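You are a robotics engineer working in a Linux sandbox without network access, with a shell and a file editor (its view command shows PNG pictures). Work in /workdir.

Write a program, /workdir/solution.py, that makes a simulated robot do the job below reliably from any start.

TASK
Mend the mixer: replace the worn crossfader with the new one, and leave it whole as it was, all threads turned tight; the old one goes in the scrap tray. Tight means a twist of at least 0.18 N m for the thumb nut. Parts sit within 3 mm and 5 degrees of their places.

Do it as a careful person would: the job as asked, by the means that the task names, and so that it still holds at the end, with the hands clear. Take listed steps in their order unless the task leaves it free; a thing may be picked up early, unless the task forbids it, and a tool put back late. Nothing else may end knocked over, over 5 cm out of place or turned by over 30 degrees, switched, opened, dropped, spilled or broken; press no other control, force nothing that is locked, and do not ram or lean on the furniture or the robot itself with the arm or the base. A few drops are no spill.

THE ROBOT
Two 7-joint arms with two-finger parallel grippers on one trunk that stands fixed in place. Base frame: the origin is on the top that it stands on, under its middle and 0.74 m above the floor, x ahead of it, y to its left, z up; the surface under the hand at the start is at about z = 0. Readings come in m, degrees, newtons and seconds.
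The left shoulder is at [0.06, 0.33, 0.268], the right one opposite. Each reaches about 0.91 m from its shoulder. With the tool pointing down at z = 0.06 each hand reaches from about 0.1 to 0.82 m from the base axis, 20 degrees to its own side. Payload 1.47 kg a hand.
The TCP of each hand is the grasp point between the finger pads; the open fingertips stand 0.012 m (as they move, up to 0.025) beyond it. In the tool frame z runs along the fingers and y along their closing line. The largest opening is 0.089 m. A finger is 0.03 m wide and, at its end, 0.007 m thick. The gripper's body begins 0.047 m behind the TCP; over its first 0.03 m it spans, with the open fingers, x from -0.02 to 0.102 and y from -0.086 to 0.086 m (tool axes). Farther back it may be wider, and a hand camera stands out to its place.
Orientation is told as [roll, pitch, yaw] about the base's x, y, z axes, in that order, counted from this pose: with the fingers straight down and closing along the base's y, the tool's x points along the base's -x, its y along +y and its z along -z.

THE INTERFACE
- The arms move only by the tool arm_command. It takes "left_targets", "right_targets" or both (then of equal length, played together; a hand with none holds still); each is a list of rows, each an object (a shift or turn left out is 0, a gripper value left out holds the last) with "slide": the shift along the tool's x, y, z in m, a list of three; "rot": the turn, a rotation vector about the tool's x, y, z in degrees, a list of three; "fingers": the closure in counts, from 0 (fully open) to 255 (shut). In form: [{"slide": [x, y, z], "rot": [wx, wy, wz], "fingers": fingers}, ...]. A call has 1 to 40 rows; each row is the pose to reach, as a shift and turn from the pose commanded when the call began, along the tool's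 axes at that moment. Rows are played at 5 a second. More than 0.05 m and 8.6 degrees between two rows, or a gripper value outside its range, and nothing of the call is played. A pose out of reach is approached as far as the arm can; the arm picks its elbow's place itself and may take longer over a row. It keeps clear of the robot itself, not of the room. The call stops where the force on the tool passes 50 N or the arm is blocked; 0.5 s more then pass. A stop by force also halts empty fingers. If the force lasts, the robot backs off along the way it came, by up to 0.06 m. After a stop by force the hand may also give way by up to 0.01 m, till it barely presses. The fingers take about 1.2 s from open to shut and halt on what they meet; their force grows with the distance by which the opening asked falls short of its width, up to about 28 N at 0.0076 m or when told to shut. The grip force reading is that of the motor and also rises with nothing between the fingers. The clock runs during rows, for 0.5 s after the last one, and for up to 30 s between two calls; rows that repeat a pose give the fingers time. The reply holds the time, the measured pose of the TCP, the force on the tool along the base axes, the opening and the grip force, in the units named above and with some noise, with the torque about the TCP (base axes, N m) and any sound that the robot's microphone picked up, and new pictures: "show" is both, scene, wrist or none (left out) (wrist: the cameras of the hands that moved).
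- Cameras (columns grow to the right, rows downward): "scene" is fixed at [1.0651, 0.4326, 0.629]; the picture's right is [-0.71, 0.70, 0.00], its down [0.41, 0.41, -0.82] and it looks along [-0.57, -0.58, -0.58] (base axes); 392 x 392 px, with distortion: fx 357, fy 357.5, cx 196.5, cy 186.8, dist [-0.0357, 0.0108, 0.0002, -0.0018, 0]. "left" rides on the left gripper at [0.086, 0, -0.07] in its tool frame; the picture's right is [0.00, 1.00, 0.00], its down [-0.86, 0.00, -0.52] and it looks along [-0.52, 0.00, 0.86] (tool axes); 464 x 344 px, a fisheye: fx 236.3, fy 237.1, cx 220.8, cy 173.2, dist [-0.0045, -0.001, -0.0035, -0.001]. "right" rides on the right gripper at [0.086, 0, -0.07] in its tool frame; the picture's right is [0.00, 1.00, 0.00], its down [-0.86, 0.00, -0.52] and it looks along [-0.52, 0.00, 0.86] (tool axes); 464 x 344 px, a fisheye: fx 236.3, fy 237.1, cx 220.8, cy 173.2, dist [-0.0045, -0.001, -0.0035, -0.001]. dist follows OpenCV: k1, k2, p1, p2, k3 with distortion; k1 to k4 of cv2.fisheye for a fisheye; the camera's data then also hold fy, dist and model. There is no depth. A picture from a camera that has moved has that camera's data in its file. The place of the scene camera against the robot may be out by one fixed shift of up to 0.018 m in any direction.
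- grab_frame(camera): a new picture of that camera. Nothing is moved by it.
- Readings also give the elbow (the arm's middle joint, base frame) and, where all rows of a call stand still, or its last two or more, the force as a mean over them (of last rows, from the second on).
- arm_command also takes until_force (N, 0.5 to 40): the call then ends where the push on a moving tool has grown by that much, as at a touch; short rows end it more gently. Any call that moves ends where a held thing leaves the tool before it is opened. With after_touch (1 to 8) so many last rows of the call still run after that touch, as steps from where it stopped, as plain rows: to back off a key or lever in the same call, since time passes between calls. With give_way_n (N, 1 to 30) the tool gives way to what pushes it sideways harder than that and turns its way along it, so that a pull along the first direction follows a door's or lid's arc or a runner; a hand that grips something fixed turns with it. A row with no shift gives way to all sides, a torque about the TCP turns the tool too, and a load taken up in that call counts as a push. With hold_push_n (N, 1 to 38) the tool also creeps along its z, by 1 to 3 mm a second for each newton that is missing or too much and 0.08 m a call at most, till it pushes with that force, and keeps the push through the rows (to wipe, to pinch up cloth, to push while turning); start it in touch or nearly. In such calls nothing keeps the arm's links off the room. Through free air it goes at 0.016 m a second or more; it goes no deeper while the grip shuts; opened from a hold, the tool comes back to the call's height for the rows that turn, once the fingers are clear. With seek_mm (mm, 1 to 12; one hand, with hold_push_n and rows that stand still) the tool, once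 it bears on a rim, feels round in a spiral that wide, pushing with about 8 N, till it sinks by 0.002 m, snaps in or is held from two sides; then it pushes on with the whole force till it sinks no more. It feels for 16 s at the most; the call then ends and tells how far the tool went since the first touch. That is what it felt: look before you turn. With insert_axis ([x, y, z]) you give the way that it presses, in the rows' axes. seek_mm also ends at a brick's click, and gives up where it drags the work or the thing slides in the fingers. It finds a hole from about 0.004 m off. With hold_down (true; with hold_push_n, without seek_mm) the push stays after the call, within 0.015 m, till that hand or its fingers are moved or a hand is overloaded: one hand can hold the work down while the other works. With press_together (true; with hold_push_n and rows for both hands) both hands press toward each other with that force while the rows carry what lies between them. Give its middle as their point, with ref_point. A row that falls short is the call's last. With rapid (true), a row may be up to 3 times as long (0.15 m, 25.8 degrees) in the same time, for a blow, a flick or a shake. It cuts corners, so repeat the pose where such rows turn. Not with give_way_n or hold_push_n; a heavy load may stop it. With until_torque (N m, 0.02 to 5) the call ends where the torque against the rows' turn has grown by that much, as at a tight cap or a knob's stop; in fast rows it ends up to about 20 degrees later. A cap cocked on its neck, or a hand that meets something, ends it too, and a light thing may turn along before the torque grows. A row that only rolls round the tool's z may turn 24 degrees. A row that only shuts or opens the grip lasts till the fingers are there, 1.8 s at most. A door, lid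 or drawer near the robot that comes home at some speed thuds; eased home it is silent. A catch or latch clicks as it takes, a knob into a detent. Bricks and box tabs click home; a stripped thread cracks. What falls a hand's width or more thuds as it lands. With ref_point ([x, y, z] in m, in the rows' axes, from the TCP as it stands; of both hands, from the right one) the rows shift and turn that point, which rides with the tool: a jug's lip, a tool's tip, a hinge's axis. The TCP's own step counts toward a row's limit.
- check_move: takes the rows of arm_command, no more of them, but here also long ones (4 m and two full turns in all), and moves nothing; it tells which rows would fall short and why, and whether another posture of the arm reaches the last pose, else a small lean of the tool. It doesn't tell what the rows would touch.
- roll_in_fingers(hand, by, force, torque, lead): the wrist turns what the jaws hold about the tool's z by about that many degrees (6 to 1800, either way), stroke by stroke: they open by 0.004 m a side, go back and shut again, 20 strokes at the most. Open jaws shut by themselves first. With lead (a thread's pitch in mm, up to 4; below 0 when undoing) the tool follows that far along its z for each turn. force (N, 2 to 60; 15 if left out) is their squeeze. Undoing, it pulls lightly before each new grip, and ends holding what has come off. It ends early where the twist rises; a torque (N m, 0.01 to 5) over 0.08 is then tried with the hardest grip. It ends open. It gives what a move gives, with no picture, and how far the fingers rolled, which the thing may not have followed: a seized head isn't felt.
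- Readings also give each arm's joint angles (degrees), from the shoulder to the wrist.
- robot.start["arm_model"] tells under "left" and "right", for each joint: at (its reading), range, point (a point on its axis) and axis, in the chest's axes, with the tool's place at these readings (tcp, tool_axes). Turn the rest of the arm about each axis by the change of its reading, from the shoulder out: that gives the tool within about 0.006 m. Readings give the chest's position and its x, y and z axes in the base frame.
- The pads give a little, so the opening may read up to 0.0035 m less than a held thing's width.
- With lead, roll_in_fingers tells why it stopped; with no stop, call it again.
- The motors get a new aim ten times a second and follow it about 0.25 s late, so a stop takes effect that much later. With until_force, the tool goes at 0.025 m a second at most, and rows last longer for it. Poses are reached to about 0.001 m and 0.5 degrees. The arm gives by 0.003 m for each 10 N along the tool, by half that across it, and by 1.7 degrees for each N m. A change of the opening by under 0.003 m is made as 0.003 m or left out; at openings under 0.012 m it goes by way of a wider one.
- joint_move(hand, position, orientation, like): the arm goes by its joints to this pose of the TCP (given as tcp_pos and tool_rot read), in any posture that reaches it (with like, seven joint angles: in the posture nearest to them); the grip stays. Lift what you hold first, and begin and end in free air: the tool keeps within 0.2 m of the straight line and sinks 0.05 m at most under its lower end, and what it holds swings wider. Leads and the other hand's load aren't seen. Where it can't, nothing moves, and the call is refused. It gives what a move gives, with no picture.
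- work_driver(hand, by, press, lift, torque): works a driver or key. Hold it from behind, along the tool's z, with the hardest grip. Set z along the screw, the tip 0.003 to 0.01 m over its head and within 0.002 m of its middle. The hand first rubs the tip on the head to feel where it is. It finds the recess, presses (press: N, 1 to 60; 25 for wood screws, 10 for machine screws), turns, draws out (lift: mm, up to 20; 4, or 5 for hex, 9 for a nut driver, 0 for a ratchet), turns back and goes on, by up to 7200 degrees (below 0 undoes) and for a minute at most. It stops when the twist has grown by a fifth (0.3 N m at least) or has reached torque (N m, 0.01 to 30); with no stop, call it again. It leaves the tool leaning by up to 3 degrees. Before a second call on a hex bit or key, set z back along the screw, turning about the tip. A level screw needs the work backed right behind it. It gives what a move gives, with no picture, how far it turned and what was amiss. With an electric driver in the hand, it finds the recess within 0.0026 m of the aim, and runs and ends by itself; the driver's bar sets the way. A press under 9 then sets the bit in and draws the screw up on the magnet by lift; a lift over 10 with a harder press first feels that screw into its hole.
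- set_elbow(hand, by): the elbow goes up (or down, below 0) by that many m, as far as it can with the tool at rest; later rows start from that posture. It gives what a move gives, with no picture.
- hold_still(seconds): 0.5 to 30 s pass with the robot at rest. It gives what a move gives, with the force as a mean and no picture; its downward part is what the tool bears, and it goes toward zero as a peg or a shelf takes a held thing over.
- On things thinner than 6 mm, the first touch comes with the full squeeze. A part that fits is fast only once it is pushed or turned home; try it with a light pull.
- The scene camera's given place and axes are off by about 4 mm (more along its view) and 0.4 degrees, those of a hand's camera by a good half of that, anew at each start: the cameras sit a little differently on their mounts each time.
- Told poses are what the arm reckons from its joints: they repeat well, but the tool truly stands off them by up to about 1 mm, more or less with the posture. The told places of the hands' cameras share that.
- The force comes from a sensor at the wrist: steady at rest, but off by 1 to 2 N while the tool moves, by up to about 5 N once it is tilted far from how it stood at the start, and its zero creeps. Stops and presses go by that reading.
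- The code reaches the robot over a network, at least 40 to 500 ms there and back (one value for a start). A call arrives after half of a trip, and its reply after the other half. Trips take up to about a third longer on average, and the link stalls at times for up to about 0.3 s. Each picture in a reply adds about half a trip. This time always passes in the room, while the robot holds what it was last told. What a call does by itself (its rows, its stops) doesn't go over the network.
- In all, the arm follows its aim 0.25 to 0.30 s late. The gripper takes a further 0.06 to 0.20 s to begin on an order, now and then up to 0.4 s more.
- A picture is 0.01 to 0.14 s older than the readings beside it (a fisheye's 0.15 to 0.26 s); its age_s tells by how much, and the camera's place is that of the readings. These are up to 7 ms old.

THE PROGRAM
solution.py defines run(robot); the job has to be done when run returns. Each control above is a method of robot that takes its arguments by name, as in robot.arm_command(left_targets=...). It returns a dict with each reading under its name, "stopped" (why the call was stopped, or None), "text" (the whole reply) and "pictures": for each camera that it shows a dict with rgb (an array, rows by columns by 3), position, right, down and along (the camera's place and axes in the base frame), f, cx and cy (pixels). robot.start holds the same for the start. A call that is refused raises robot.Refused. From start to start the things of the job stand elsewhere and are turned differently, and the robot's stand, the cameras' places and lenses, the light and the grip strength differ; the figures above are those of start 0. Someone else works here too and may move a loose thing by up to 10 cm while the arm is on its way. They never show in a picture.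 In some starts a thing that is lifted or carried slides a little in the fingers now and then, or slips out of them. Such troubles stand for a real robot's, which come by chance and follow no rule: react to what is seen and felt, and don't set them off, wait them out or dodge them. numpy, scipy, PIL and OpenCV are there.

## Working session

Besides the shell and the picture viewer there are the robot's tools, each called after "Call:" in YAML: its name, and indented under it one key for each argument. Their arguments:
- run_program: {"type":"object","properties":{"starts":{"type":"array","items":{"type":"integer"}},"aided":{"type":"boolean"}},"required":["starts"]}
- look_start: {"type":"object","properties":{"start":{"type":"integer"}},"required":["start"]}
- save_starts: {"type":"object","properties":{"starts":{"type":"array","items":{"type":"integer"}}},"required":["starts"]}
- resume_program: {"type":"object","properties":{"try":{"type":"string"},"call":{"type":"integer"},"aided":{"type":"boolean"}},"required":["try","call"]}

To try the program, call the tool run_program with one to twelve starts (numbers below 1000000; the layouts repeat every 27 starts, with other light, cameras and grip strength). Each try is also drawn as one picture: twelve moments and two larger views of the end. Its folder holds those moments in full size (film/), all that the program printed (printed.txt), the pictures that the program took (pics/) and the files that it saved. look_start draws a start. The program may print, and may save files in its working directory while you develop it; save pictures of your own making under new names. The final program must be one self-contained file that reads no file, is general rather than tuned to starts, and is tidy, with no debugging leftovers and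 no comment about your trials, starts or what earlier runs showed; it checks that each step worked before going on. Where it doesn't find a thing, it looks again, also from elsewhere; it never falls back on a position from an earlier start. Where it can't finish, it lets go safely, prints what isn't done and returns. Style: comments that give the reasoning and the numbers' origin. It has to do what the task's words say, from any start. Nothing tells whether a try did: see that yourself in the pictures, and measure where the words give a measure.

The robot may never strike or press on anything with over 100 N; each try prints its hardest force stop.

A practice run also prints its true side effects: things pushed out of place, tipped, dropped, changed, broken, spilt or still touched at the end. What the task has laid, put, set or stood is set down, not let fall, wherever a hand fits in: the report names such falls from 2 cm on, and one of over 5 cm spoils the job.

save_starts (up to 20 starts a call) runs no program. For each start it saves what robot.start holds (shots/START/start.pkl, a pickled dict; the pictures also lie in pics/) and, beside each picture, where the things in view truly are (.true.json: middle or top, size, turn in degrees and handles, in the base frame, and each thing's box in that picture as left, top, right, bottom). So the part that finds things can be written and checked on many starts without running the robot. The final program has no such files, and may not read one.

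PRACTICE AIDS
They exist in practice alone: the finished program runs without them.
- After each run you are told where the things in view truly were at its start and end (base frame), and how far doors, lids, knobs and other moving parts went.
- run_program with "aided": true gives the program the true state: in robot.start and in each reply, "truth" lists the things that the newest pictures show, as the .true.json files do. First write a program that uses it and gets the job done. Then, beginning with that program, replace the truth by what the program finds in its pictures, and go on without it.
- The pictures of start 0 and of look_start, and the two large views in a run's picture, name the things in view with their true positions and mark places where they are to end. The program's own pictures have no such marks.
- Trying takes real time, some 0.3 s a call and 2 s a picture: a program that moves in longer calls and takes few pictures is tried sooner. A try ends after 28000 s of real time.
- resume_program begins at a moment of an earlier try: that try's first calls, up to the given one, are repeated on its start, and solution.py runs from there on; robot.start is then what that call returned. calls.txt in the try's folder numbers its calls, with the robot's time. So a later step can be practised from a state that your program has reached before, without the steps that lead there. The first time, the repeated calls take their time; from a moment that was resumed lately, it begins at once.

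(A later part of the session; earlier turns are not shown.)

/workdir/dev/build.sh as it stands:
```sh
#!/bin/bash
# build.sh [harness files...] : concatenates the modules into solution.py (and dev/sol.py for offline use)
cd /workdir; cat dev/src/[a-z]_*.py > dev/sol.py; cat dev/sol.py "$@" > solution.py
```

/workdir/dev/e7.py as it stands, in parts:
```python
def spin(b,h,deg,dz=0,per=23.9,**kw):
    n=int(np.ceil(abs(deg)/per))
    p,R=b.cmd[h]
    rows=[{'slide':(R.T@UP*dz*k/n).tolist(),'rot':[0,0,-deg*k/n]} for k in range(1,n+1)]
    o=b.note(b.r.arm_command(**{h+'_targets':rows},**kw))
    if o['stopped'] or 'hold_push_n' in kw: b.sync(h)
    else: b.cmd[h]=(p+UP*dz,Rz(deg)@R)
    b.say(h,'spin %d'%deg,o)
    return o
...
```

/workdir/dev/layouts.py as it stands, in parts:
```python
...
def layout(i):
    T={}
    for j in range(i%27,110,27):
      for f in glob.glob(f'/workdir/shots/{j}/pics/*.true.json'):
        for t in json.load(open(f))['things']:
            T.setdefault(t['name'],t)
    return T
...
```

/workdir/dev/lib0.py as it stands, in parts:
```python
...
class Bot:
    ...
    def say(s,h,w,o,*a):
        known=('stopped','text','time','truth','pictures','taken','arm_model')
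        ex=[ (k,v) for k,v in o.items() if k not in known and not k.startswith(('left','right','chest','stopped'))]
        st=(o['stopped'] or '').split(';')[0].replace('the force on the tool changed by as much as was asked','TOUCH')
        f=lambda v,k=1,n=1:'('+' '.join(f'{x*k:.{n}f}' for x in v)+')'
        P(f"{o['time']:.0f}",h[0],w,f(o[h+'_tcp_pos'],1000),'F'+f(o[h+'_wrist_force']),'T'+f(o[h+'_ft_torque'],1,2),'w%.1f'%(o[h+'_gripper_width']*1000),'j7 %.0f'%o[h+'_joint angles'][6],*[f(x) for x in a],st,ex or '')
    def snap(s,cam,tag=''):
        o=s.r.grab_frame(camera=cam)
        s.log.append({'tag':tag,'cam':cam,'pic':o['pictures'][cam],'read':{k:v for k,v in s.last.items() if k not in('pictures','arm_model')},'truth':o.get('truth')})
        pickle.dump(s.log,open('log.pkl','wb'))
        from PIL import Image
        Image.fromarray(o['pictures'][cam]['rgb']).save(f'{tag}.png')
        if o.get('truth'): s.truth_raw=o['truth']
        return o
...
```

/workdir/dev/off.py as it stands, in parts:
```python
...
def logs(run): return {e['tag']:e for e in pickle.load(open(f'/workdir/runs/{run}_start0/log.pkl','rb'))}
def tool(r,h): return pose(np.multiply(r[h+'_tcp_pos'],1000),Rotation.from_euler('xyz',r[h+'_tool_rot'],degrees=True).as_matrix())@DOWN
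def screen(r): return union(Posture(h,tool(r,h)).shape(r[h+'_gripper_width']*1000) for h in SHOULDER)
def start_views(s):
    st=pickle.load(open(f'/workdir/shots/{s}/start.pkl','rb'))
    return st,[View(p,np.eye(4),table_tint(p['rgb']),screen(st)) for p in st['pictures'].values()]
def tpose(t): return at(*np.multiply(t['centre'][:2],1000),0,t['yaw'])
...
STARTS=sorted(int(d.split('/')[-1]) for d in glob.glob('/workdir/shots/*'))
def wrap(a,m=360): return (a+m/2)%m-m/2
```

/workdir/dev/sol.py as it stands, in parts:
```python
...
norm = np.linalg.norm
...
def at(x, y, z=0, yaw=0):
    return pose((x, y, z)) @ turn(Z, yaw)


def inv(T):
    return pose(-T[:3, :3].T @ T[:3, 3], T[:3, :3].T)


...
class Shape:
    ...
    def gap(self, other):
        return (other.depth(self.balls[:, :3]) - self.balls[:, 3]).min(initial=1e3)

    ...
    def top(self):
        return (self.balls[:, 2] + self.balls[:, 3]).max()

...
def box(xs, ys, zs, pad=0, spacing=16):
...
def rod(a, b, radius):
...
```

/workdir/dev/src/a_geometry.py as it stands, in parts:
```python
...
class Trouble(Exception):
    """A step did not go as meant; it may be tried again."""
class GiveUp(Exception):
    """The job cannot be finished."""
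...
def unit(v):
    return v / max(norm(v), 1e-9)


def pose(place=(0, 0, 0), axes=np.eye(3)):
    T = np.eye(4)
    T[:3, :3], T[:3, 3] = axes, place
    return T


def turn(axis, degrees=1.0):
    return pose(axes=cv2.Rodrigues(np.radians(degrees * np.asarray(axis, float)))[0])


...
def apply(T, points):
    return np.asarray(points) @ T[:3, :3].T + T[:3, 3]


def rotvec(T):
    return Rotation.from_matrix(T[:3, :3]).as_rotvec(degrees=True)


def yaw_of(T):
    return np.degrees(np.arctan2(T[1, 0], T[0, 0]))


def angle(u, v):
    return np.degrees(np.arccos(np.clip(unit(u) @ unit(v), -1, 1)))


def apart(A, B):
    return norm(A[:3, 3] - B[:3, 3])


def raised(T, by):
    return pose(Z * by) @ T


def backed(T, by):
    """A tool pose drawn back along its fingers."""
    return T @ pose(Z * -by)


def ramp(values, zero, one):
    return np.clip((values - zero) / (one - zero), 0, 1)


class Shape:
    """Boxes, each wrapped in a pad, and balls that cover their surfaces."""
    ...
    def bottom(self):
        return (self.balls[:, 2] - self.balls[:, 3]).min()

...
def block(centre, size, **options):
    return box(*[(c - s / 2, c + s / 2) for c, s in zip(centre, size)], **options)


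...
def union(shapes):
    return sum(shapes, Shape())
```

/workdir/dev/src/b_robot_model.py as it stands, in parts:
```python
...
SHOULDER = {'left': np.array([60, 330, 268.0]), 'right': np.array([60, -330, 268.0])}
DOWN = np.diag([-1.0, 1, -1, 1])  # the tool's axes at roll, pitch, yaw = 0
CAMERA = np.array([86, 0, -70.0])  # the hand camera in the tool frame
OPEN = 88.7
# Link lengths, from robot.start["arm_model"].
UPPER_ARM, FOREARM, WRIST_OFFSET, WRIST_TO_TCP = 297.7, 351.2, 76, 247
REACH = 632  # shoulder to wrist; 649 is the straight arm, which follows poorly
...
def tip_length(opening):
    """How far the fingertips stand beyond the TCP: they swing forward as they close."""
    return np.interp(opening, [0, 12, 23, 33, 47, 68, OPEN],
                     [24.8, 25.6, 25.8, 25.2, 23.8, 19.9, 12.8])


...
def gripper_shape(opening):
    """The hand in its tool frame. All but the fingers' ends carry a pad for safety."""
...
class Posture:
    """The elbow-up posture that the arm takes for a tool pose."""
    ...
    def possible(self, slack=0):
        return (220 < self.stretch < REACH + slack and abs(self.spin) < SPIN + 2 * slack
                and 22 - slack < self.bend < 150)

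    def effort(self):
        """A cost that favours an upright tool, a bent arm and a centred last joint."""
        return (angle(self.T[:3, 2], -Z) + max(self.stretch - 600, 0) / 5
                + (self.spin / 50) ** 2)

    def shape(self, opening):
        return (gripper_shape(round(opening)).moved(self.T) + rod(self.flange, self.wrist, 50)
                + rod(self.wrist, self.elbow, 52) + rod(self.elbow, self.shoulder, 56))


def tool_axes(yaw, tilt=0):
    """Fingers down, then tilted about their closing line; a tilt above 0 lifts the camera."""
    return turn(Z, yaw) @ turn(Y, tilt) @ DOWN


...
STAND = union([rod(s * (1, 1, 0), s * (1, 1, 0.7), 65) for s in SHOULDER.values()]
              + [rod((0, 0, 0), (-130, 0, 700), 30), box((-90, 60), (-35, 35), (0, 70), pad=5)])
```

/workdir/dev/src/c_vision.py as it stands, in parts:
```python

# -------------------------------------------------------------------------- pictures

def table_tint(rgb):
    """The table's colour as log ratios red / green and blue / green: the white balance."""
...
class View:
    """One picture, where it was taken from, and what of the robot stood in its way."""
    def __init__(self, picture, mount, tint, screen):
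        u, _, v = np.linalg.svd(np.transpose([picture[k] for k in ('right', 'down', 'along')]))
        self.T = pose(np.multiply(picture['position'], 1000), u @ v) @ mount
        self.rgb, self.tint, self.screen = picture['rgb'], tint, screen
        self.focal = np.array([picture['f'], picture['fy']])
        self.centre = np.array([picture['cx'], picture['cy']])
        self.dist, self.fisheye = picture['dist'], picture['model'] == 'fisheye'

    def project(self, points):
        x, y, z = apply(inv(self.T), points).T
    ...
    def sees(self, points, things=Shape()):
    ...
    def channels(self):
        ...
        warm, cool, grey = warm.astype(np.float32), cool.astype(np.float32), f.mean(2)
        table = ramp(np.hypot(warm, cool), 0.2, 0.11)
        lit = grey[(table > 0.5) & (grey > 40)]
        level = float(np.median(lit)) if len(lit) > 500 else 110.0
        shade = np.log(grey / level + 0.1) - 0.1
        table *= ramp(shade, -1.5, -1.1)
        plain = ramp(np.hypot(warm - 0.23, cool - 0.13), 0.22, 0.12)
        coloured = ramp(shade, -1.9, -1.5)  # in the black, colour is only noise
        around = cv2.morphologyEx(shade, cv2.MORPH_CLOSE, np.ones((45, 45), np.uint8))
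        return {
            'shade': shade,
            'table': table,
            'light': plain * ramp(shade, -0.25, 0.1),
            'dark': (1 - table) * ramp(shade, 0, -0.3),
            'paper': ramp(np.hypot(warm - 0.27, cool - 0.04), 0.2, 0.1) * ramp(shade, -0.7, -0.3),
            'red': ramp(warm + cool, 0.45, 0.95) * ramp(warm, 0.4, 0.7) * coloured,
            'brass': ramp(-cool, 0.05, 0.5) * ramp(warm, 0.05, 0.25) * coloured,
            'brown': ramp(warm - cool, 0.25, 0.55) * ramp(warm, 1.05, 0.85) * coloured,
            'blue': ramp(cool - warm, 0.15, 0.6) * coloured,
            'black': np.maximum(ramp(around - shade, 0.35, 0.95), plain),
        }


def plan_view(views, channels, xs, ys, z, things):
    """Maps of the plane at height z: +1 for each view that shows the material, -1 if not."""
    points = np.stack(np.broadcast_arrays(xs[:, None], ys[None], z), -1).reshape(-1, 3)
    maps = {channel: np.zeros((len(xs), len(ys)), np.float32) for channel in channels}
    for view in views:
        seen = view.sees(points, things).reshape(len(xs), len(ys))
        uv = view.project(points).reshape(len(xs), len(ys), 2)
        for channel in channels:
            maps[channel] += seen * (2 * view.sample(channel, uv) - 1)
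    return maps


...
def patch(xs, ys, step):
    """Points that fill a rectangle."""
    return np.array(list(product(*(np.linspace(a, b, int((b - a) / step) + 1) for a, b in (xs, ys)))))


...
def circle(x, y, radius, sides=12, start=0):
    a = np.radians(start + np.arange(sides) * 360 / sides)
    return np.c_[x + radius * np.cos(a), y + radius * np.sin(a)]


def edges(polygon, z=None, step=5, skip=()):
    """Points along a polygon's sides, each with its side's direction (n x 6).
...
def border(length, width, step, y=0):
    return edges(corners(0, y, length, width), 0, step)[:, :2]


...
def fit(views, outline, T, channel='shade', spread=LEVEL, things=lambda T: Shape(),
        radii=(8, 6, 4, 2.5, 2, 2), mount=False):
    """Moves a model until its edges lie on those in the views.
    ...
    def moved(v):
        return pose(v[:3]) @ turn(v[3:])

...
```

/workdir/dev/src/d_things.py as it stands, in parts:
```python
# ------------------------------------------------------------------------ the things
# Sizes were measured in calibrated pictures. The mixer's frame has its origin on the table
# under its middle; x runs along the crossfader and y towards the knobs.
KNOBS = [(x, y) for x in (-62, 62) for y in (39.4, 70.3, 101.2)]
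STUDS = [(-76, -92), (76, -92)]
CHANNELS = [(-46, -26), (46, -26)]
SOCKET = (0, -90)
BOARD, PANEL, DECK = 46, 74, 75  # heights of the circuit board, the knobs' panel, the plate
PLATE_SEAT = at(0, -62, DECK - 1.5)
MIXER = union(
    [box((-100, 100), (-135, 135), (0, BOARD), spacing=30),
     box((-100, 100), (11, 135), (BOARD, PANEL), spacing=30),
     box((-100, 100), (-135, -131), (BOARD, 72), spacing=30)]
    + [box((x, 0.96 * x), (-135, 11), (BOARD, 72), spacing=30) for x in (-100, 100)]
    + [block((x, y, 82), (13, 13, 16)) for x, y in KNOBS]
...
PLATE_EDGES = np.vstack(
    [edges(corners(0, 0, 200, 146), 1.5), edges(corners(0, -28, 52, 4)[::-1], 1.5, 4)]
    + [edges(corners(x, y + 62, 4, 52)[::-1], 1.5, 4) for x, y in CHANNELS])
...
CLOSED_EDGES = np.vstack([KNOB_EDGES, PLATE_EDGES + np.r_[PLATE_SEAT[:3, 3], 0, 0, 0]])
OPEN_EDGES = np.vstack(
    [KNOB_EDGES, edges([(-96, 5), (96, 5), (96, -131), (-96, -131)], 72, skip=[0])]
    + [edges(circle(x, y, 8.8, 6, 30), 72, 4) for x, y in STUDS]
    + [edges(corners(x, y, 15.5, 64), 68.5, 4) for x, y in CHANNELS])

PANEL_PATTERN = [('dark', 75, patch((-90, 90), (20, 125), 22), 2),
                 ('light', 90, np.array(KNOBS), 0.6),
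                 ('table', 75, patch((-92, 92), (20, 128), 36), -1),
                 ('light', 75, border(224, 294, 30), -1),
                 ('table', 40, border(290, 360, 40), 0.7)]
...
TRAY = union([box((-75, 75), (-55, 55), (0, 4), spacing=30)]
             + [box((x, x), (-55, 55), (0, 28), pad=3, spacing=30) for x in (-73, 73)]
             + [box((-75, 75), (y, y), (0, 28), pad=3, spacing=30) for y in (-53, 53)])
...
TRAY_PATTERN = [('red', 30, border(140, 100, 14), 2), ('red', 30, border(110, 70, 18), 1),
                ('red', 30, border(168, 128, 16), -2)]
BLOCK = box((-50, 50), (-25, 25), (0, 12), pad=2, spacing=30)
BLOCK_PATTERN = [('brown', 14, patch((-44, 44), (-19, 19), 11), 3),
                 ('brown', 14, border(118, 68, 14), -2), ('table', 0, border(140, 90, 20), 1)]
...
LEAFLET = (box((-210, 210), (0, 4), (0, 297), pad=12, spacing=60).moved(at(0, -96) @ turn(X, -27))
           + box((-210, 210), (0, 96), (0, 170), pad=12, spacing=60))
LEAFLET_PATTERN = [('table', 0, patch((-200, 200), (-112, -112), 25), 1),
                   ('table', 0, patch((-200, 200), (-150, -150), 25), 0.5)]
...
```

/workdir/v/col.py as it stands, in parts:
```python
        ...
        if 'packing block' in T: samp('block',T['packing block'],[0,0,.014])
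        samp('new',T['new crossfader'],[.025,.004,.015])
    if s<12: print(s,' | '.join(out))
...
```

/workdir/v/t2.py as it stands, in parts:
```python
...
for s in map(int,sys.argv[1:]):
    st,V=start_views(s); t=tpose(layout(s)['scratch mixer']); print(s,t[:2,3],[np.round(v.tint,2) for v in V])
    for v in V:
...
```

View /workdir/v/a.png

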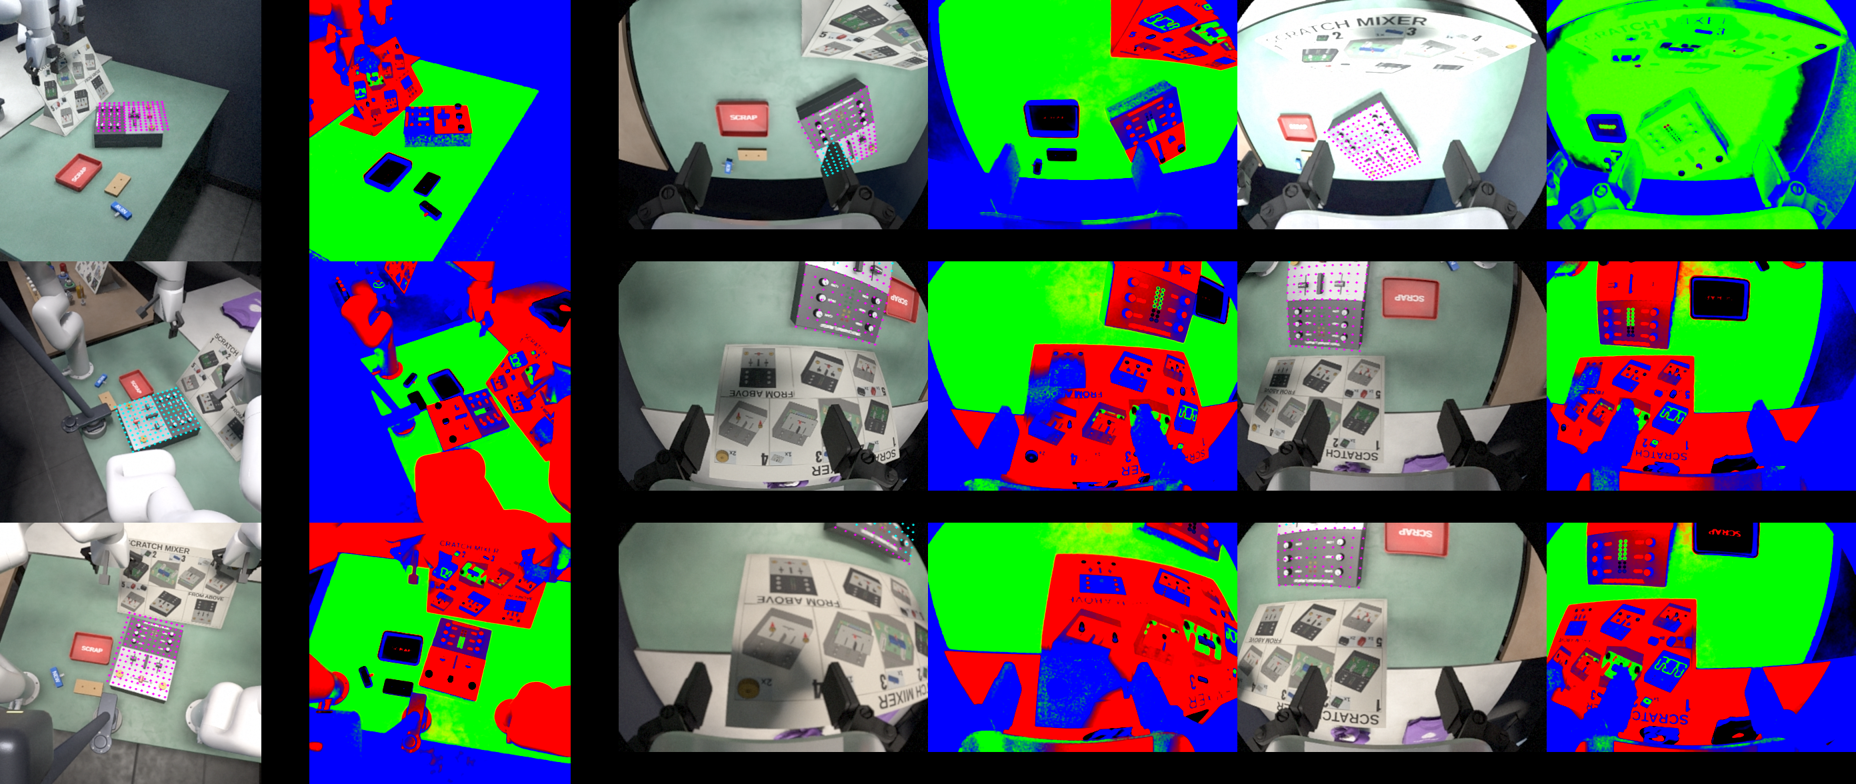

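```bash
cd /workdir/dev/src; python3 - <<'E'
import re
s=open('c_vision.py').read()
s=s.replace("""            'light': plain * ramp(shade, -0.25, 0.1),
            'dark': (1 - table) * ramp(shade, 0, -0.3),
""","""            'plain': plain,
            'light': ramp(shade, -0.6, 0.6),
""")
s=s.replace("""        around = cv2.morphologyEx(shade, cv2.MORPH_CLOSE, np.ones((45, 45), np.uint8))
""","""        shade_around, table_around = (cv2.morphologyEx(c, cv2.MORPH_CLOSE, np.ones((55, 55)))
                                      for c in (shade, table))
""")
s=s.replace("np.maximum(ramp(around - shade, 0.35, 0.95), plain)","np.maximum(ramp(shade_around - shade, 0.35, 0.95), plain * table_around)")
s=s.replace("""        self.dist, self.fisheye = picture['dist'], picture['model'] == 'fisheye'
""","""        self.dist, self.fisheye = picture['dist'], picture['model'] == 'fisheye'
        self.glaring = (self.rgb[..., 1] > 245).mean() > 0.3  # too bright to tell colours
""")
s=s.replace("""    for view in views:
        seen = view.sees(points, things).reshape""","""    for view in [view for view in views if not view.glaring] or views:
        seen = view.sees(points, things).reshape""")
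open('c_vision.py','w').write(s)
s=open('d_things.py').read()
a=s.index("PANEL_PATTERN ="); b=s.index("TRAY = ")
s=s[:a]+"""PANEL_PATTERN = [('plain', 75, patch((-90, 90), (20, 125), 22), 1.5),
                 ('light', 75, patch((-90, 90), (20, 125), 22), -1),
                 ('light', 90, np.array(KNOBS), 0.6),
                 ('light', 75, border(224, 294, 30), -1),
                 ('table', 40, border(290, 360, 40), 1.5)]
CLOSED_PATTERN = PANEL_PATTERN + [
    ('plain', 75, patch((-92, 92), (-127, 3), 20), 1.5), ('light', 75, patch((-92, 92), (-127, 3), 20), 2.5),
    ('brass', 85, np.vstack([circle(x, y, 7, 4) for x, y in STUDS]), 1)]
OPEN_PATTERN = PANEL_PATTERN + [
    ('light', 70, patch((-46, 46), (-52, 0), 92), 1), ('brass', 70, np.array(STUDS), 0.5),
    ('plain', 46, patch((-60, 60), (-110, -60), 20), -1), ('light', 70, border(194, 264, 25), -1.5)]

"""+s[b:]
s=s.replace("('light', 70, patch((-46, 46), (-52, 0), 92), 1)","('light', 70, np.array(list(product((-46, 46), range(-52, 1, 13)))), 1)")
s+='''

TABLE = box((-1000, 2000), (-1500, 1500), (-200, 0), spacing=3000)
TILTS = (0, 8, -8, 16, -16, 24, -24, 32, -32)


class Grip:
    """A way to hold a part: the tool's pose in the part's frame, and the width it reads."""

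    def __init__(self, tool, width):
        self.tool, self.width = tool, width
        self.opening = min(width + 14, OPEN)


class Part:
    """Something to take off or put on. Its frame lies in the middle of its main body.

    half: half that body's size. inset: how far above its bottom the fingers end.
    entry: how far above its seat it first meets what it fits on.
    """
    rests = [np.eye(4)]
    yaws = (0, 180)  # the turns that leave it the same

    def __init__(self, name, colour, seat):
        self.name, self.colour, self.seat = name, colour, seat
        self.T, self.fitted = None, True

    @property
    def upright(self):
        return self.T[2, 2] > 0.9

    def span(self, axis):
        """The width and the middle that the fingers find along one of its axes."""
        return 2 * np.abs(axis) @ self.half, np.zeros(3)

    def rest_of(self, T):
        return max(self.rests, key=lambda rest: rest[2, :3] @ T[2, :3])

    def lying(self, x, y, floor, yaw, rest):
        return at(x, y, floor - self.shape.moved(rest).bottom(), yaw) @ rest

    def grip(self, rest, yaw, tilt):
        axes = tool_axes(yaw, tilt)
        width, middle = self.span((inv(rest) @ axes)[:3, 1])
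        # Tilted, the 30 mm wide finger dips a corner; moved on a little it covers more.
        lean = np.sin(np.radians(tilt))
        low = self.inset - np.abs(rest[2, :3]) @ self.half + 15 * abs(lean)
        tip = apply(rest, middle) + Z * low + 12 * lean * tool_axes(yaw)[:3, 0]
        return Grip(inv(rest) @ backed(pose(tip) @ axes, tip_length(width)), width)

    def grips(self, T):
        return [self.grip(self.rest_of(T), yaw, tilt) for yaw in (0, 90, 180, 270) for tilt in TILTS]

    def vertices(self):
        return np.array(list(product((-1, 1), repeat=3))) * self.half

    def outline(self, view, T):
        vertices = self.vertices()
        uv = view.project(apply(T, vertices)).astype(np.float32)
        return edges(vertices[cv2.convexHull(uv, clockwise=True, returnPoints=False)[:, 0]], step=2.5)

    def pattern(self):
        return [(self.colour, 10, circle(0, 0, 5, 6), 2), (self.colour, 10, circle(0, 0, 22), -1)]

    def marks(self, view, T):
        """How well the marks that tell its ends apart agree with a pose."""
        return 0


class Cap(Part):
    half, inset, entry = np.array([11, 7, 8.5]), 2.5, 9
    shape = block((0, 0, 0), 2 * half, spacing=8)
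    rests = [turn(X, a) for a in (0, 90, 180, 270)] + [turn(Y, a) for a in (90, 270)]

    def marks(self, view, T):
        """A white line runs along its top."""
        if T[:3, 2] @ unit(view.T[:3, 3] - T[:3, 3]) < 0.25:
            return 0
        line, *sides = (view.read('shade', apply(T, [(x, y, 8.5) for x in range(-7, 8, 2)]))
                        for y in (0, -3.5, 3.5))
        return np.clip(np.median(line - np.maximum(*sides)) - 0.15, -0.15, 0.3)


class Nut(Part):
    half, inset, entry = np.array([12.4, 12.4, 7.5]), 2.5, 8
    shape = block((0, 0, 0), 2 * half, spacing=9)
    rests = [np.eye(4), turn(X, 90)]
    pitch = 0.8

    def grips(self, T):
        if T[2, 2] < 0.9:
            return super().grips(T)
        return [self.grip(np.eye(4), yaw, tilt) for yaw in range(0, 360, 30) for tilt in TILTS if tilt >= 0]

    def span(self, axis):
        return (15 if abs(axis[2]) > 0.7 else 24.8), np.zeros(3)

    def vertices(self):
        return np.array([(x, y, z) for x, y in circle(0, 0, 12.7, 16) for z in (-7.5, 7.5)])


class Plate(Part):
    half, inset, entry = np.array([100, 73, 1.5]), 10.5, 15
    shape = block((0, 0, 0), 2 * half, spacing=20) + box((-5, 5), (10, 60), (1.5, 25))
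    yaws = (0,)

    def span(self, axis):
        return 10, np.array([0, 24, 0])  # the handle's end nearest to the plate's middle

    def grips(self, T):
        return [self.grip(np.eye(4), yaw, tilt) for yaw in (90, 270) for tilt in TILTS]

    def outline(self, view, T):
        return PLATE_EDGES

    def pattern(self):
        face = patch((-92, 92), (-65, 65), 22)
        return [('plain', 3, face, 2), ('light', 3, face, 1), ('plain', 3, border(222, 168, 20), -2),
                ('light', 15, patch((0, 0), (15, 55), 10), -0.7)]


class Fader(Part):
    half, inset, entry = np.array([38, 9, 11]), 5, 16
    shape = union([block((0, 0, 0), 2 * half, spacing=10), box((-4, 4), (-1, 1), (11, 29.5))]
                  + [block((x, 0, -14.25), (4, 4, 6.5)) for x in (-22, 22)])
    rests = [turn(X, 90), np.eye(4), turn(X, 270)]

    def span(self, axis):
        if abs(axis[2]) > 0.7:  # from between its pins to the lever's tip
            return 40.5, Z * 9.25
        return super().span(axis)

    def pattern(self):
        return [(self.colour, 14, patch((-32, 32), (-5, 5), 8), 2),
                (self.colour, 14, border(98, 50, 12), -1.5)]

    def marks(self, view, T):
        """The grey lever stands on one side, two brass pins on the other."""
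        lever = view.read('plain', apply(T, [(x, 0, z) for x in (-2, 0, 2) for z in (19, 22, 25, 28)]))
        pins = view.read('brass', apply(T, [(x, 0, z) for x in (-22, 22) for z in (-14, -16)]))
        return 0.3 * (lever.mean() + pins.mean())
'''
open('d_things.py','w').write(s)
s=open('b_robot_model.py').read()
s=s.replace("""    def shape(self, opening):
        return (gripper_shape(round(opening)).moved(self.T) + rod(self.flange, self.wrist, 50)
                + rod(self.wrist, self.elbow, 52) + rod(self.elbow, self.shoulder, 56))
""","""    def shape(self, opening, elbow=None):
        elbow = self.elbow if elbow is None else elbow
        return (gripper_shape(round(opening)).moved(self.T) + rod(self.flange, self.wrist, 50)
                + rod(self.wrist, elbow, 52) + rod(elbow, self.shoulder, 56))
""")
open('b_robot_model.py','w').write(s)
E
cat > e_arm.py <<'E'


# -------------------------------------------------------------------------- one arm

SHUT = 0
ROW_TURN, ROW_ROLL = 8.3, 23.5  # just under what one row may turn, and roll about the fingers


class Slipped(Trouble):
    """What the hand held is gone."""


def line(A, B, step, twist=None):
    """Poses from A (left out) to B, a row apart. twist picks the way round the tool's z."""
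    axis = np.cross(A[:3, 2], B[:3, 2])
    swing = unit(axis) * angle(A[:3, 2], B[:3, 2])
    roll = yaw_of(inv(turn(swing) @ A) @ B)
    if twist is not None:
        roll += 360 * round((twist - roll) / 360)
    n = int(max(apart(A, B) / step, np.hypot(roll, norm(swing)) / ROW_TURN)) + 1
    return [pose(A[:3, 3] + (B[:3, 3] - A[:3, 3]) * f, (turn(swing, f) @ A @ turn(Z, roll * f))[:3, :3])
            for f in np.arange(1, n + 1) / n]


class Arm:
    """An arm's last readings, the pose it was last told, and what it holds."""

    def __init__(self, robot, side):
        self.robot, self.side = robot, side
        self.read(robot.start)
        self.aim = self.T
        self.held = self.grip = None
        self.mount, self.calibrated, self.pressing = np.eye(4), False, False

    def read(self, reply):
        def reading(name):
            return np.array(reply[f'{self.side}_{name}'], float)

        axes = Rotation.from_euler('xyz', reading('tool_rot'), degrees=True).as_matrix()
        self.T = pose(1000 * reading('tcp_pos'), axes) @ DOWN
        self.force, self.torque = reading('wrist_force'), reading('ft_torque')
        self.width, self.elbow = 1000 * float(reading('gripper_width')), 1000 * reading('elbow')
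        self.last_joint = reading('joint angles')[6] * (1 if self.side == 'left' else -1)
        self.heard = str(reply.get('heard') or '')

    def rows(self, steps):
        """Rows for tool poses; a number among them asks for that opening of the fingers."""
        rows, shift, spin = [], np.zeros(3), np.zeros(3)
        for step in steps:
            row = {}
            if np.ndim(step):
                step = inv(self.aim) @ step
                shift, before, spin = step[:3, 3], spin, rotvec(step)
                if norm(spin - before) > 180:  # carry on past half a turn
                    spin = spin - 360 * unit(spin)
            else:
                row['fingers'] = round(255 * (1 - step / OPEN))
            rows.append({'slide': (shift / 1000).tolist(), 'rot': spin.tolist(), **row})
        return rows

    def play(self, steps, opening=None, **options):
        """Runs the steps and tells whether a stop ended them. opening is set on the way."""
        for first in range(0, len(steps), 40):
            part = steps[first:first + 40]
            rows = self.rows(part)
            if opening is not None:
                rows[0]['fingers'] = round(255 * (1 - opening / OPEN))
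            reply = self.robot.arm_command(**{f'{self.side}_targets': rows}, **options)
            self.read(reply)
            self.aim = ([self.aim] + [step for step in part if np.ndim(step)])[-1]
            # Rows count from the pose last told, which the robot changes when it stops or
            # yields. Where nothing bends the arm, that pose is the one it stands at.
            if reply['stopped'] or (apart(self.aim, self.T) > 3 and norm(self.force) < 4):
                self.aim = self.T
            if self.held:
                self.held.T = self.T @ inv(self.grip.tool)
                if self.width < self.grip.width - 5:
                    raise Slipped(f'the {self.held.name} slipped from the fingers')
            if reply['stopped']:
                return True
        return False

    def move(self, T, step=20, **options):
        return self.play(line(self.aim, T, step), **options)

    def settle(self, T):
        """Moves to T and takes up what the joints' play leaves over."""
        self.move(T)
        if apart(self.T, T) > 0.7:
            self.aim = self.T
            self.move(T)

    def lower(self, T, beyond, force):
        """Feels down to T and a little beyond; gives the touch's height above T, or None."""
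        near = raised(T, min(4, self.aim[2, 3] - T[2, 3]))
        path = line(self.aim, near, 5) + line(near, raised(T, -beyond), 2)
        return self.T[2, 3] - T[2, 3] if self.play(path, until_force=force) else None

    def press(self, force, **options):
        """Presses straight down by force control, however the tool is tilted."""
        self.play([self.aim] * 5, hold_push_n=force, insert_axis=(-self.aim[2, :3]).tolist(), **options)
        if norm(self.force) < 4:
            self.aim = self.T

    def tug(self):
        """Pulls lightly and tells whether the held part stays: 3 mm of give are about 6 N."""
        before = self.force[2]
        self.play([raised(self.aim, 3)] * 2)
        return before - self.force[2] > 3

    def let_go(self, back=30):
        opening = self.grip.opening if self.grip else min(self.width + 14, OPEN)
        self.held = self.grip = None
        self.play([opening])
        self.move(backed(self.aim, back), 12)

    def lift_elbow(self):
        """The arm keeps its elbow where it was last swung; the planning takes it to be up."""
        by = Posture(self.side, self.T).elbow[2] - self.elbow[2]
        if by > 12:
            self.read(self.robot.set_elbow(hand=self.side, by=by / 1000))

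    def shape(self):
        body = Posture(self.side, self.T).shape(self.width, self.elbow)
        return body + self.held.shape.moved(self.held.T) if self.held else body
E
cat > f_scene.py <<'E'


# ------------------------------------------------------- knowing the scene, moving in it

class Scene:
    """Where everything is, how to look at it, and how to get a hand there."""

    def __init__(self, robot):
        self.robot = robot
        self.arms = {side: Arm(robot, side) for side in SHOULDER}
        self.tints = {name: table_tint(p['rgb']) for name, p in robot.start['pictures'].items()}
        self.caps = [Cap('crossfader cap', 'red', at(*SOCKET, 86.5, 90))]
        self.caps += [Cap('channel fader cap', 'black', at(x, y, 86.5)) for x, y in CHANNELS]
        self.nuts = [Nut('thumb nut', 'brass', at(x, y, DECK + 7.5)) for x, y in STUDS]
        self.plate = Plate('fader plate', 'shade', PLATE_SEAT)
        self.worn = Fader('worn crossfader', 'brown', at(*SOCKET, BOARD + 11))
        self.new = Fader('new crossfader', 'blue', self.worn.seat)
        self.new.fitted = False
        self.parts = [*self.caps, *self.nuts, self.plate, self.worn, self.new]
        self.mixer = self.tray = self.block = self.leaflet = None
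        self.overviews = []

    def other(self, arm):
        return self.arms['right' if arm.side == 'left' else 'left']

    def set_mixer(self, T):
        self.mixer = T
        for part in self.parts:
            if part.fitted:
                part.T = T @ part.seat

    def things(self, *without):
        """What stands about, less the given parts and those in a hand."""
        without += tuple(arm.held for arm in self.arms.values())
        fixed = ((MIXER, self.mixer), (TRAY, self.tray), (BLOCK, self.block), (LEAFLET, self.leaflet))
        loose = [(part.shape, part.T) for part in self.parts if part not in without]
        return union(shape.moved(T) for shape, T in (*fixed, *loose) if T is not None)

    def obstacles(self, *without):
        return self.things(*without) + STAND + TABLE

    # ---- moving

    def workable(self, arm, T, opening, obstacles, lift=30):
        """Can the hand work at T, come there along its fingers, and lift from there?"""
        here = Posture(arm.side, T)
        return (here.possible() and Posture(arm.side, raised(T, lift)).possible(slack=7)
                and here.shape(opening).gap(obstacles) > 0.5
                and Posture(arm.side, backed(T, 25)).shape(opening).gap(obstacles) > 0.5)

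    def route(self, arm, goal, opening):
        """The lowest way up, across and down that keeps clear of everything, or None."""
        obstacles = self.obstacles() + self.other(arm).shape()
        load = arm.held.shape.moved(inv(arm.grip.tool)) if arm.held else Shape()
        start, step = arm.aim, 28 if arm.held else 42

        def room(T):
            posture = Posture(arm.side, T)
            if not 200 < posture.stretch < REACH + 10:
                return -99
            return (posture.shape(max(opening, arm.width)) + load.moved(T)).gap(obstacles)

        def over(T, level):  # drawn in towards the shoulder where it would be out of reach
            T = raised(T, level - T[2, 3])
            inward = unit((SHOULDER[arm.side] - T[:3, 3]) * (1, 1, 0))
            return pose(inward * 1.3 * max(Posture(arm.side, T).stretch - REACH - 5, 0)) @ T

        spin = Posture(arm.side, start).spin
        spin += 360 * round((arm.last_joint - spin) / 360)
        twist, ends = spin - Posture(arm.side, goal).spin, [(T, room(T)) for T in (start, goal)]
        for margin, extra in product((16, 6), (0, 20, 45, 80, 130, 190, 260)):
            a, b = (over(T, max(start[2, 3], goal[2, 3]) + extra) for T in (start, goal))
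            path = line(a, b, step, twist)
            if apart(start, a) > 1:  # the arm lags, so a corner is held for a row
                path = line(start, a, step) + [a] + path
            if apart(b, goal) > 1:
                path += [b] + line(b, goal, step)
            if all(room(T) > min([margin] + [gap - 2 for end, gap in ends if apart(T, end) < 45])
                   for T in path):
                return path
        return None

    def travel(self, arm, goal, opening=None):
        width = arm.width if opening is None else opening
        path = self.route(arm, goal, width)
        if path is None and not self.other(arm).held and self.retire(self.other(arm)):
            path = self.route(arm, goal, width)
        if path is None:
            raise Trouble(f'no free way for the {arm.side} hand')
        if arm.play(path, opening):
            raise Trouble(f'the {arm.side} hand was stopped on its way')
        if apart(arm.T, goal) > 3:
            arm.move(goal)
        arm.lift_elbow()

    def retire(self, arm):
        """Takes a hand high up to its own side; tells whether it had to move."""
        sign = np.sign(SHOULDER[arm.side][1])
        rest = pose((340, sign * 500, 380)) @ tool_axes(180)
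        if arm.pressing:
            arm.pressing = False
            arm.move(raised(arm.aim, 35), 8)
        if apart(arm.T, rest) < 10:
            return False
        path = self.route(arm, rest, arm.width)
        if path is None or arm.play(path):
            raise Trouble(f'the {arm.side} hand cannot draw back')
        arm.lift_elbow()
        return True

    def use(self, arm):
        """Gives one hand the table to itself."""
        if not (self.other(arm).pressing or self.other(arm).held):
            self.retire(self.other(arm))
        if arm.pressing:
            self.retire(arm)
        return arm

    # ---- looking

    def view(self, camera, picture=None):
        picture = picture or self.robot.grab_frame(camera=camera)['pictures'][camera]
        mount = self.arms[camera].mount if camera in self.arms else np.eye(4)
        return View(picture, mount, self.tints[camera], union(a.shape() for a in self.arms.values()))

    def look(self, arm, point, distance, like=None, slant=12):
        """Takes a picture from above a point, the tool turned as much like `like` as it can.

        The point lies under the camera rather than under the fingers, out of their shadow.
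        """
        like = arm.aim if like is None else like
        obstacles, options = self.obstacles(), []
        for axes in [pose(axes=like[:3, :3])] + [
                tool_axes(yaw, tilt) for yaw in range(0, 360, 15) for tilt in (0, 15, 30, 45)]:
            lean = np.degrees(np.arcsin(axes[2, 0]))
            sight = turn(Y, -slant - max(lean, 0) / 2)[:3, 2]
            for more in (0, 40, 90):
                T = pose(point - apply(axes, CAMERA + (distance + more) * sight)) @ axes
                posture = Posture(arm.side, T)
                if posture.possible():
                    options.append((posture.effort() / 3 + norm(rotvec(inv(like) @ T)) + more, posture))
        for _, posture in sorted(options, key=lambda option: option[0]):
            if posture.shape(arm.width).gap(obstacles) > 20:
                self.travel(arm, posture.T)
                return self.view(arm.side)
        raise Trouble(f'the {arm.side} hand cannot get a view')

    def nearest(self, point):
        """The hand to look with: the nearer one, or rather one that is already calibrated."""
        return min(self.arms.values(),
                   key=lambda arm: norm(point[:2] - SHOULDER[arm.side][:2]) - 90 * arm.calibrated)

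    def overview(self, x=430, y=380):
        """Pictures of the whole table: from each hand, high over its side, and the fixed camera."""
        views = []
        for arm in self.arms.values():
            sign = np.sign(SHOULDER[arm.side][1])
            if not arm.held:
                self.travel(self.use(arm), pose((x, sign * y, 380)) @ tool_axes(180 - sign * 10, 22), OPEN)
                views.append(self.view(arm.side))
                self.retire(arm)
        return views + [self.view('scene')]

    def survey(self):
        """Finds all that stands on the table, to a centimetre or so."""
        views = [self.view(name, picture) for name, picture in self.robot.start['pictures'].items()]
        for arm in self.arms.values():  # nothing on the table is taller than the leaflet
            arm.move(raised(arm.aim, max(380 - arm.aim[2, 3], 0)), 40)
            arm.lift_elbow()
        for x, y in ((430, 380), (300, 220), (520, 150)):
            views += self.overview(x, y)
            self.overviews = views
            self.tints = {name: table_tint(self.view(name).rgb) for name in self.tints} if False else self.tints
            if self.find_things(views):
                return
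        raise GiveUp('the mixer, the tray and the new crossfader were not all to be seen')

    def find_things(self, views):
        def best(pattern, step, yaws, least):
            score, T = sweep(views, pattern, (450, 0), 600, step, yaws, things=known, count=1)[0]
            return T if score > least else None

        known = Shape()
        self.leaflet = best(LEAFLET_PATTERN, 10, np.arange(0, 360, 4), 0)
        mixer = best(CLOSED_PATTERN, 8, np.arange(0, 360, 5), 0.7)
        if mixer is None:
            return False
        self.set_mixer(mixer)
        known = MIXER.moved(mixer) + LEAFLET.moved(self.leaflet)
        self.tray = best(TRAY_PATTERN, 6, np.arange(0, 180, 6), 0.8)
        self.block = best(BLOCK_PATTERN, 6, np.arange(0, 180, 10), 0.8)
        new = best(self.new.pattern(), 6, np.arange(0, 180, 15), 0.5)
        if new is not None:
            self.new.T = self.new.lying(*new[:3, 3], yaw_of(new), self.new.rests[0])
        return self.tray is not None and new is not None

    def fit_mixer(self, views, T, **options):
        closed = self.plate.fitted
        on_it = MIXER + union(part.shape.moved(part.seat) for part in self.parts if part.fitted)
        return fit(views, lambda view, T: CLOSED_EDGES if closed else OPEN_EDGES, T,
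                   things=on_it.moved, **options)

    def find_mixer(self, views, radius):
        """Searches about the mixer's last place; gives its pose, or None."""
        pattern = CLOSED_PATTERN if self.plate.fitted else OPEN_PATTERN
        yaws = yaw_of(self.mixer) + np.arange(-radius, radius + 1, 6) / 3
        for _, T in sweep(views, pattern, self.mixer[:3, 3], radius, 4, yaws, count=2):
            T, share, count, _ = self.fit_mixer(views, T)
            if share > 0.4 and count > 40:
                return T
        return None

    def calibrate(self, arm):
        """Learns how the camera sits on this hand, from the mixer seen from three sides."""
        middle = apply(self.mixer, (0, -45, DECK))
        facing = 180 + np.degrees(np.arctan2(*(middle - SHOULDER[arm.side])[1::-1]))
        views = [self.look(self.use(arm), middle, 215, tool_axes(facing + yaw), slant=22)
                 for yaw in (75, -75, 0)]
        T = self.find_mixer(views, 120)
        if T is not None:
            T, share, _, mount = self.fit_mixer(views, T, mount=True)
        if T is None or share < 0.6:
            raise Trouble('the mixer is not to be made out')
        arm.mount, arm.calibrated = arm.mount @ mount, True
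        self.set_mixer(T)
        self.overviews += views

    def mixer_in_sight(self, arm):
        """Fits the mixer to what the hand sees from where it is; tells whether that worked."""
        T, share, count, _ = self.fit_mixer([self.view(arm.side)], self.mixer,
                                            spread=(2, 2, 0, 0, 0, 0.7), radii=(6, 4, 2.5, 2))
        if share > 0.55 and count > 25:
            self.set_mixer(T)
            return True
        return False

    def locate_mixer(self, arm, like=None):
        if not arm.calibrated:
            return self.calibrate(arm)
        for distance in (200, 300):
            view = self.look(arm, apply(self.mixer, (0, -55, DECK)), distance, like, slant=22)
            T, share, count, _ = self.fit_mixer([view], self.mixer)
            if share < 0.6 or count < 50:
                T = self.find_mixer([view], 130)
            if T is not None:
                return self.set_mixer(T)
        raise Trouble('the mixer is not to be made out')
E
sed -i '/if False else self.tints/d' f_scene.py
cat > ../harness.py <<'E'


# ======================================================================== dev harness
import pickle as _pk, time as _time, traceback as _tb
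_LOG = open('log.txt', 'a', buffering=1); _T = [0.0]; _TRUTH = {}; _VIEWS = []
def P(*a): print(f'{_T[0]:4.0f}', *a, file=_LOG)
def _f(v, n=1): return '(' + ' '.join(f'{x:.{n}f}' for x in np.ravel(v)) + ')'
def _p(T): return 'None' if T is None else _f(T[:3, 3]) + f' yaw {yaw_of(T):.1f} up {_f(T[2, :3], 2)}'
def _truth(names=None):
    for t in _TRUTH.get('last') or []:
        if names is None or any(n in t['name'] for n in names):
            P('      TRUE', t['name'], _f(np.multiply(t.get('centre', t.get('top')), 1000), 0), t['yaw'], t.get('tilt'))
class _Proxy:
    def __init__(s, r): s._r = r; s.start = r.start; s.Refused = r.Refused; _TRUTH['last'] = r.start.get('truth'); s.n = 0
    def __getattr__(s, name):
        fn = getattr(s._r, name)
        def call(**kw):
            s.n += 1
            try: o = fn(**kw)
            except s.Refused as e: P('REFUSED', name, e); raise
            _T[0] = o.get('time', _T[0])
            if o.get('truth'): _TRUTH['last'] = o['truth']
            if name == 'grab_frame': P(f'    #{s.n} picture', kw['camera']); return o
            h = kw.get('hand') or ('left' if 'left_targets' in kw else 'right')
            opts = {k: (v if not isinstance(v, list) else '') for k, v in kw.items() if not k.endswith('targets') and k != 'hand'}
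            ex = [(k, v) for k, v in o.items() if k not in ('stopped', 'text', 'time', 'truth', 'pictures', 'taken', 'arm_model') and not k.startswith(('left', 'right', 'chest', 'stopped'))]
            st = (o['stopped'] or '').replace('the force on the tool changed by as much as was asked', 'TOUCH').replace('stopped in ', '').replace(f' ({h} hand)', '')
            if h + '_tcp_pos' in o:
                P(f'    #{s.n}', h[0], name if name != 'arm_command' else f'{len(kw[h + "_targets"])}r', _f(np.multiply(o[h + '_tcp_pos'], 1000)), _f(o[h + '_tool_rot'], 0), 'F' + _f(o[h + '_wrist_force']),
                  'Tz %.2f' % o[h + '_ft_torque'][2], 'w%.1f' % (1000 * o[h + '_gripper_width']), 'j7 %.0f' % o[h + '_joint angles'][6], opts or '', st[:110], ex or '')
            else: P(name, o['text'])
            return o
        return call
def _show(x):
    if isinstance(x, Arm): return x.side
    if isinstance(x, Part): return x.name
    if isinstance(x, np.ndarray): return _p(x) if x.shape == (4, 4) else _f(x)
    if isinstance(x, Grip): return f'grip(w{x.width:.0f} {_f(x.tool[:3, 3])} z{_f(x.tool[:3, 2], 2)})'
    if isinstance(x, (list, tuple)): return '[' + ', '.join(map(_show, x[:5])) + ']'
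    if isinstance(x, float): return f'{x:.2f}'
    if isinstance(x, View): return f'view{getattr(x, "n", "")}'
    return str(x)[:40] if isinstance(x, (int, str, bool, type(None), np.generic)) else type(x).__name__
def _trace(cls, name, after=None, enter=True):
    fn = getattr(cls, name, None)
    if fn is None: return
    def wrapped(self, *a, **k):
        if enter: P('>', name, *map(_show, a))
        try: r = fn(self, *a, **k)
        except Exception as e: P('!', name, type(e).__name__, e); raise
        if after: after(self, a, r)
        return r
    setattr(cls, name, wrapped)
_view0 = Scene.view
def _view(self, camera, picture=None):
    v = _view0(self, camera, picture); v.n = len(_VIEWS)
    _VIEWS.append(dict(cam=camera, t=_T[0], T=v.T.copy(), mount=self.arms[camera].mount if camera in self.arms else np.eye(4), rgb=v.rgb, tint=v.tint, focal=v.focal, centre=v.centre, dist=v.dist, fisheye=v.fisheye,
                       screen=(v.screen.frames, v.screen.halves, v.screen.pads), truth=_TRUTH.get('last'), mixer=self.mixer, parts=[(p.T, p.fitted) for p in self.parts],
                       tools={s: (a.T, a.width, a.held and self.parts.index(a.held), a.grip and a.grip.tool) for s, a in self.arms.items()}))
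    _pk.dump(_VIEWS[-1], open('views.pkl', 'ab')); P('      view', v.n, camera)
    return v
Scene.view = _view
_sweep0 = sweep
def sweep(*a, **k):
    r = _sweep0(*a, **k); P('      sweep', a[1][0][0], *[f'{s:.2f} {_f(T[:3, 3], 0)} {yaw_of(T):.0f};' for s, T in r[:2]]); return r
_trace(Scene, 'fit_mixer', lambda s, a, r: (P('      mixer', _p(r[0])[:-20], f'share {r[1]:.2f} n {r[2]}', _f(r[3][:3, 3]) + _f(rotvec(r[3]), 2) if r[3][0, 3] else ''), _truth(['mixer'])), enter=False)
for _n in ('survey', 'calibrate', 'locate_mixer', 'overview'): _trace(Scene, _n)
_trace(Scene, 'find_things', lambda s, a, r: _truth(['new', 'tray', 'block', 'leaflet', 'mixer']))
E
cat > ../x1.py <<'E'
def run(robot):
    s = Scene(_Proxy(robot))
    try:
        s.survey()
        a = s.nearest(apply(s.mixer, (0, -60, 0)))
        s.calibrate(a)
        s.locate_mixer(a, tool_axes(200))
        s.look(s.use(s.nearest(s.new.T[:3, 3])), s.new.T[:3, 3], 170)
        o = robot.check_move(left_targets=[{'slide': [0, 0, -.05]}, {'slide': [-.9, 0, 0]}]); P({k: v for k, v in o.items() if k != 'truth'})
    except Exception: P(_tb.format_exc()); print(_tb.format_exc()[-300:])
E
cd /workdir; dev/build.sh dev/harness.py dev/x1.py; sed -i 's/Posture(h,tool(r,h)).shape(r\[h+._gripper_width.\]\*1000)/Posture(h,tool(r,h)).shape(r[h+"_gripper_width"]*1000,np.multiply(r[h+"_elbow"],1000))/' dev/off.py
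cat > v/t1.py <<'E'
import sys; sys.path.insert(0,'dev')
from off import *
class R: pass
for s in STARTS:
    st,V=start_views(s); T=layout(s); t0=time.time(); out=[]
    def rep(name,found,sym=360):
        if name not in T: out.append(f'{name[-6:]} ?({found[0][0]:.2f})'); return
        t=tpose(T[name]); f=found[0][1]
        out.append(f'{name[-6:]} {norm(f[:2,3]-t[:2,3]):3.0f} {wrap(yaw_of(f)-yaw_of(t),sym):4.0f} ({found[0][0]:.2f} {found[1][0]:.2f})')
    m=sweep(V,CLOSED_PATTERN,(500,0),600,8,np.arange(0,360,5)); rep('scratch mixer',m)
    l=sweep(V,LEAFLET_PATTERN,(500,0),600,10,np.arange(0,360,4))
    th=MIXER.moved(m[0][1])+LEAFLET.moved(l[0][1])
    rep('new crossfader',sweep(V,Fader('','blue',0).pattern(),(500,0),600,6,np.arange(0,180,15),things=th),180)
    print(s,' | '.join(out),end='\n' if STARTS.index(s)%2 else '      ',flush=True)
E
python3 v/t1.py
```

```text
0  mixer   6    1 (1.20 0.64) | sfader  14    2 (1.96 0.96)      1  mixer   8   -1 (1.42 0.66) | sfader  14    1 (1.68 1.08)
2  mixer   5    1 (1.24 0.45) | sfader   8    3 (1.65 0.96)      3  mixer   1   -2 (1.64 0.58) | sfader   7    3 (2.01 1.57)
4  mixer   8    1 (1.25 0.61) | sfader   4   -3 (2.20 1.21)      5  mixer  11   -4 (1.04 0.48) | sfader   5    3 (2.01 1.08)
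6  mixer   9    0 (1.50 0.67) | sfader  15    2 (1.61 0.86)      7  mixer   7   -1 (1.50 0.62) | sfader  11   -1 (2.36 1.34)
8  mixer   3   -1 (1.27 0.50) | sfader   7    4 (2.12 1.41)      9  mixer   7   -2 (1.34 0.56) | sfader   8  -12 (2.11 1.04)
10  mixer   9    0 (1.35 0.56) | sfader  12   -4 (1.51 0.97)      11  mixer   9    3 (1.27 0.60) | sfader  11   -6 (1.11 0.70)
12  mixer   3    3 (1.34 0.56) | sfader   6    0 (1.57 0.76)      13  mixer   4    1 (1.36 0.59) | sfader  12   -2 (1.58 0.89)
14  mixer   5    2 (1.36 0.61) | sfader  13    7 (2.03 1.08)      15  mixer   6    2 (1.23 0.43) | sfader   6   -3 (1.22 0.71)
16  mixer   4    2 (1.44 0.52) | sfader   8    2 (1.00 0.67)      17  mixer   5    2 (1.42 0.64) | sfader ?(0.73)
18  mixer   7    0 (1.38 0.61) | sfader   8   -7 (2.16 1.07)      19  mixer   3    1 (1.26 0.50) | sfader   6    1 (0.91 0.66)
20  mixer  11    2 (1.33 0.54) | sfader   6    5 (2.15 1.21)      21  mixer   6    2 (1.40 0.55) | sfader  10   -5 (1.70 0.98)
22  mixer   6    2 (1.54 0.61) | sfader   4    7 (1.55 0.78)      23  mixer  30   -1 (0.76 0.37) | sfader   4   -1 (0.81 0.55)
24  mixer   3   -2 (1.17 0.46) | sfader   1   -1 (1.35 0.73)      25  mixer   5   -3 (1.03 0.67) | sfader   5   -4 (1.21 0.68)
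26  mixer   7   -1 (1.37 0.64) | sfader   4    8 (1.50 0.68)      27  mixer   3    1 (1.50 0.60) | sfader   7    2 (2.33 1.15)
38  mixer   3    3 (1.27 0.65) | sfader   6   -6 (2.02 1.20)      44  mixer   5    2 (1.16 0.66) | sfader ?(0.75)
52  mixer   5   -3 (0.98 0.53) | sfader   9   11 (0.84 0.64)      71  mixer   5    2 (1.32 0.63) | sfader ?(0.81)
79  mixer  13    2 (0.83 0.68) | sfader  15   11 (0.82 0.71)      98  mixer   6   -3 (1.27 0.51) | sfader ?(0.71)
```

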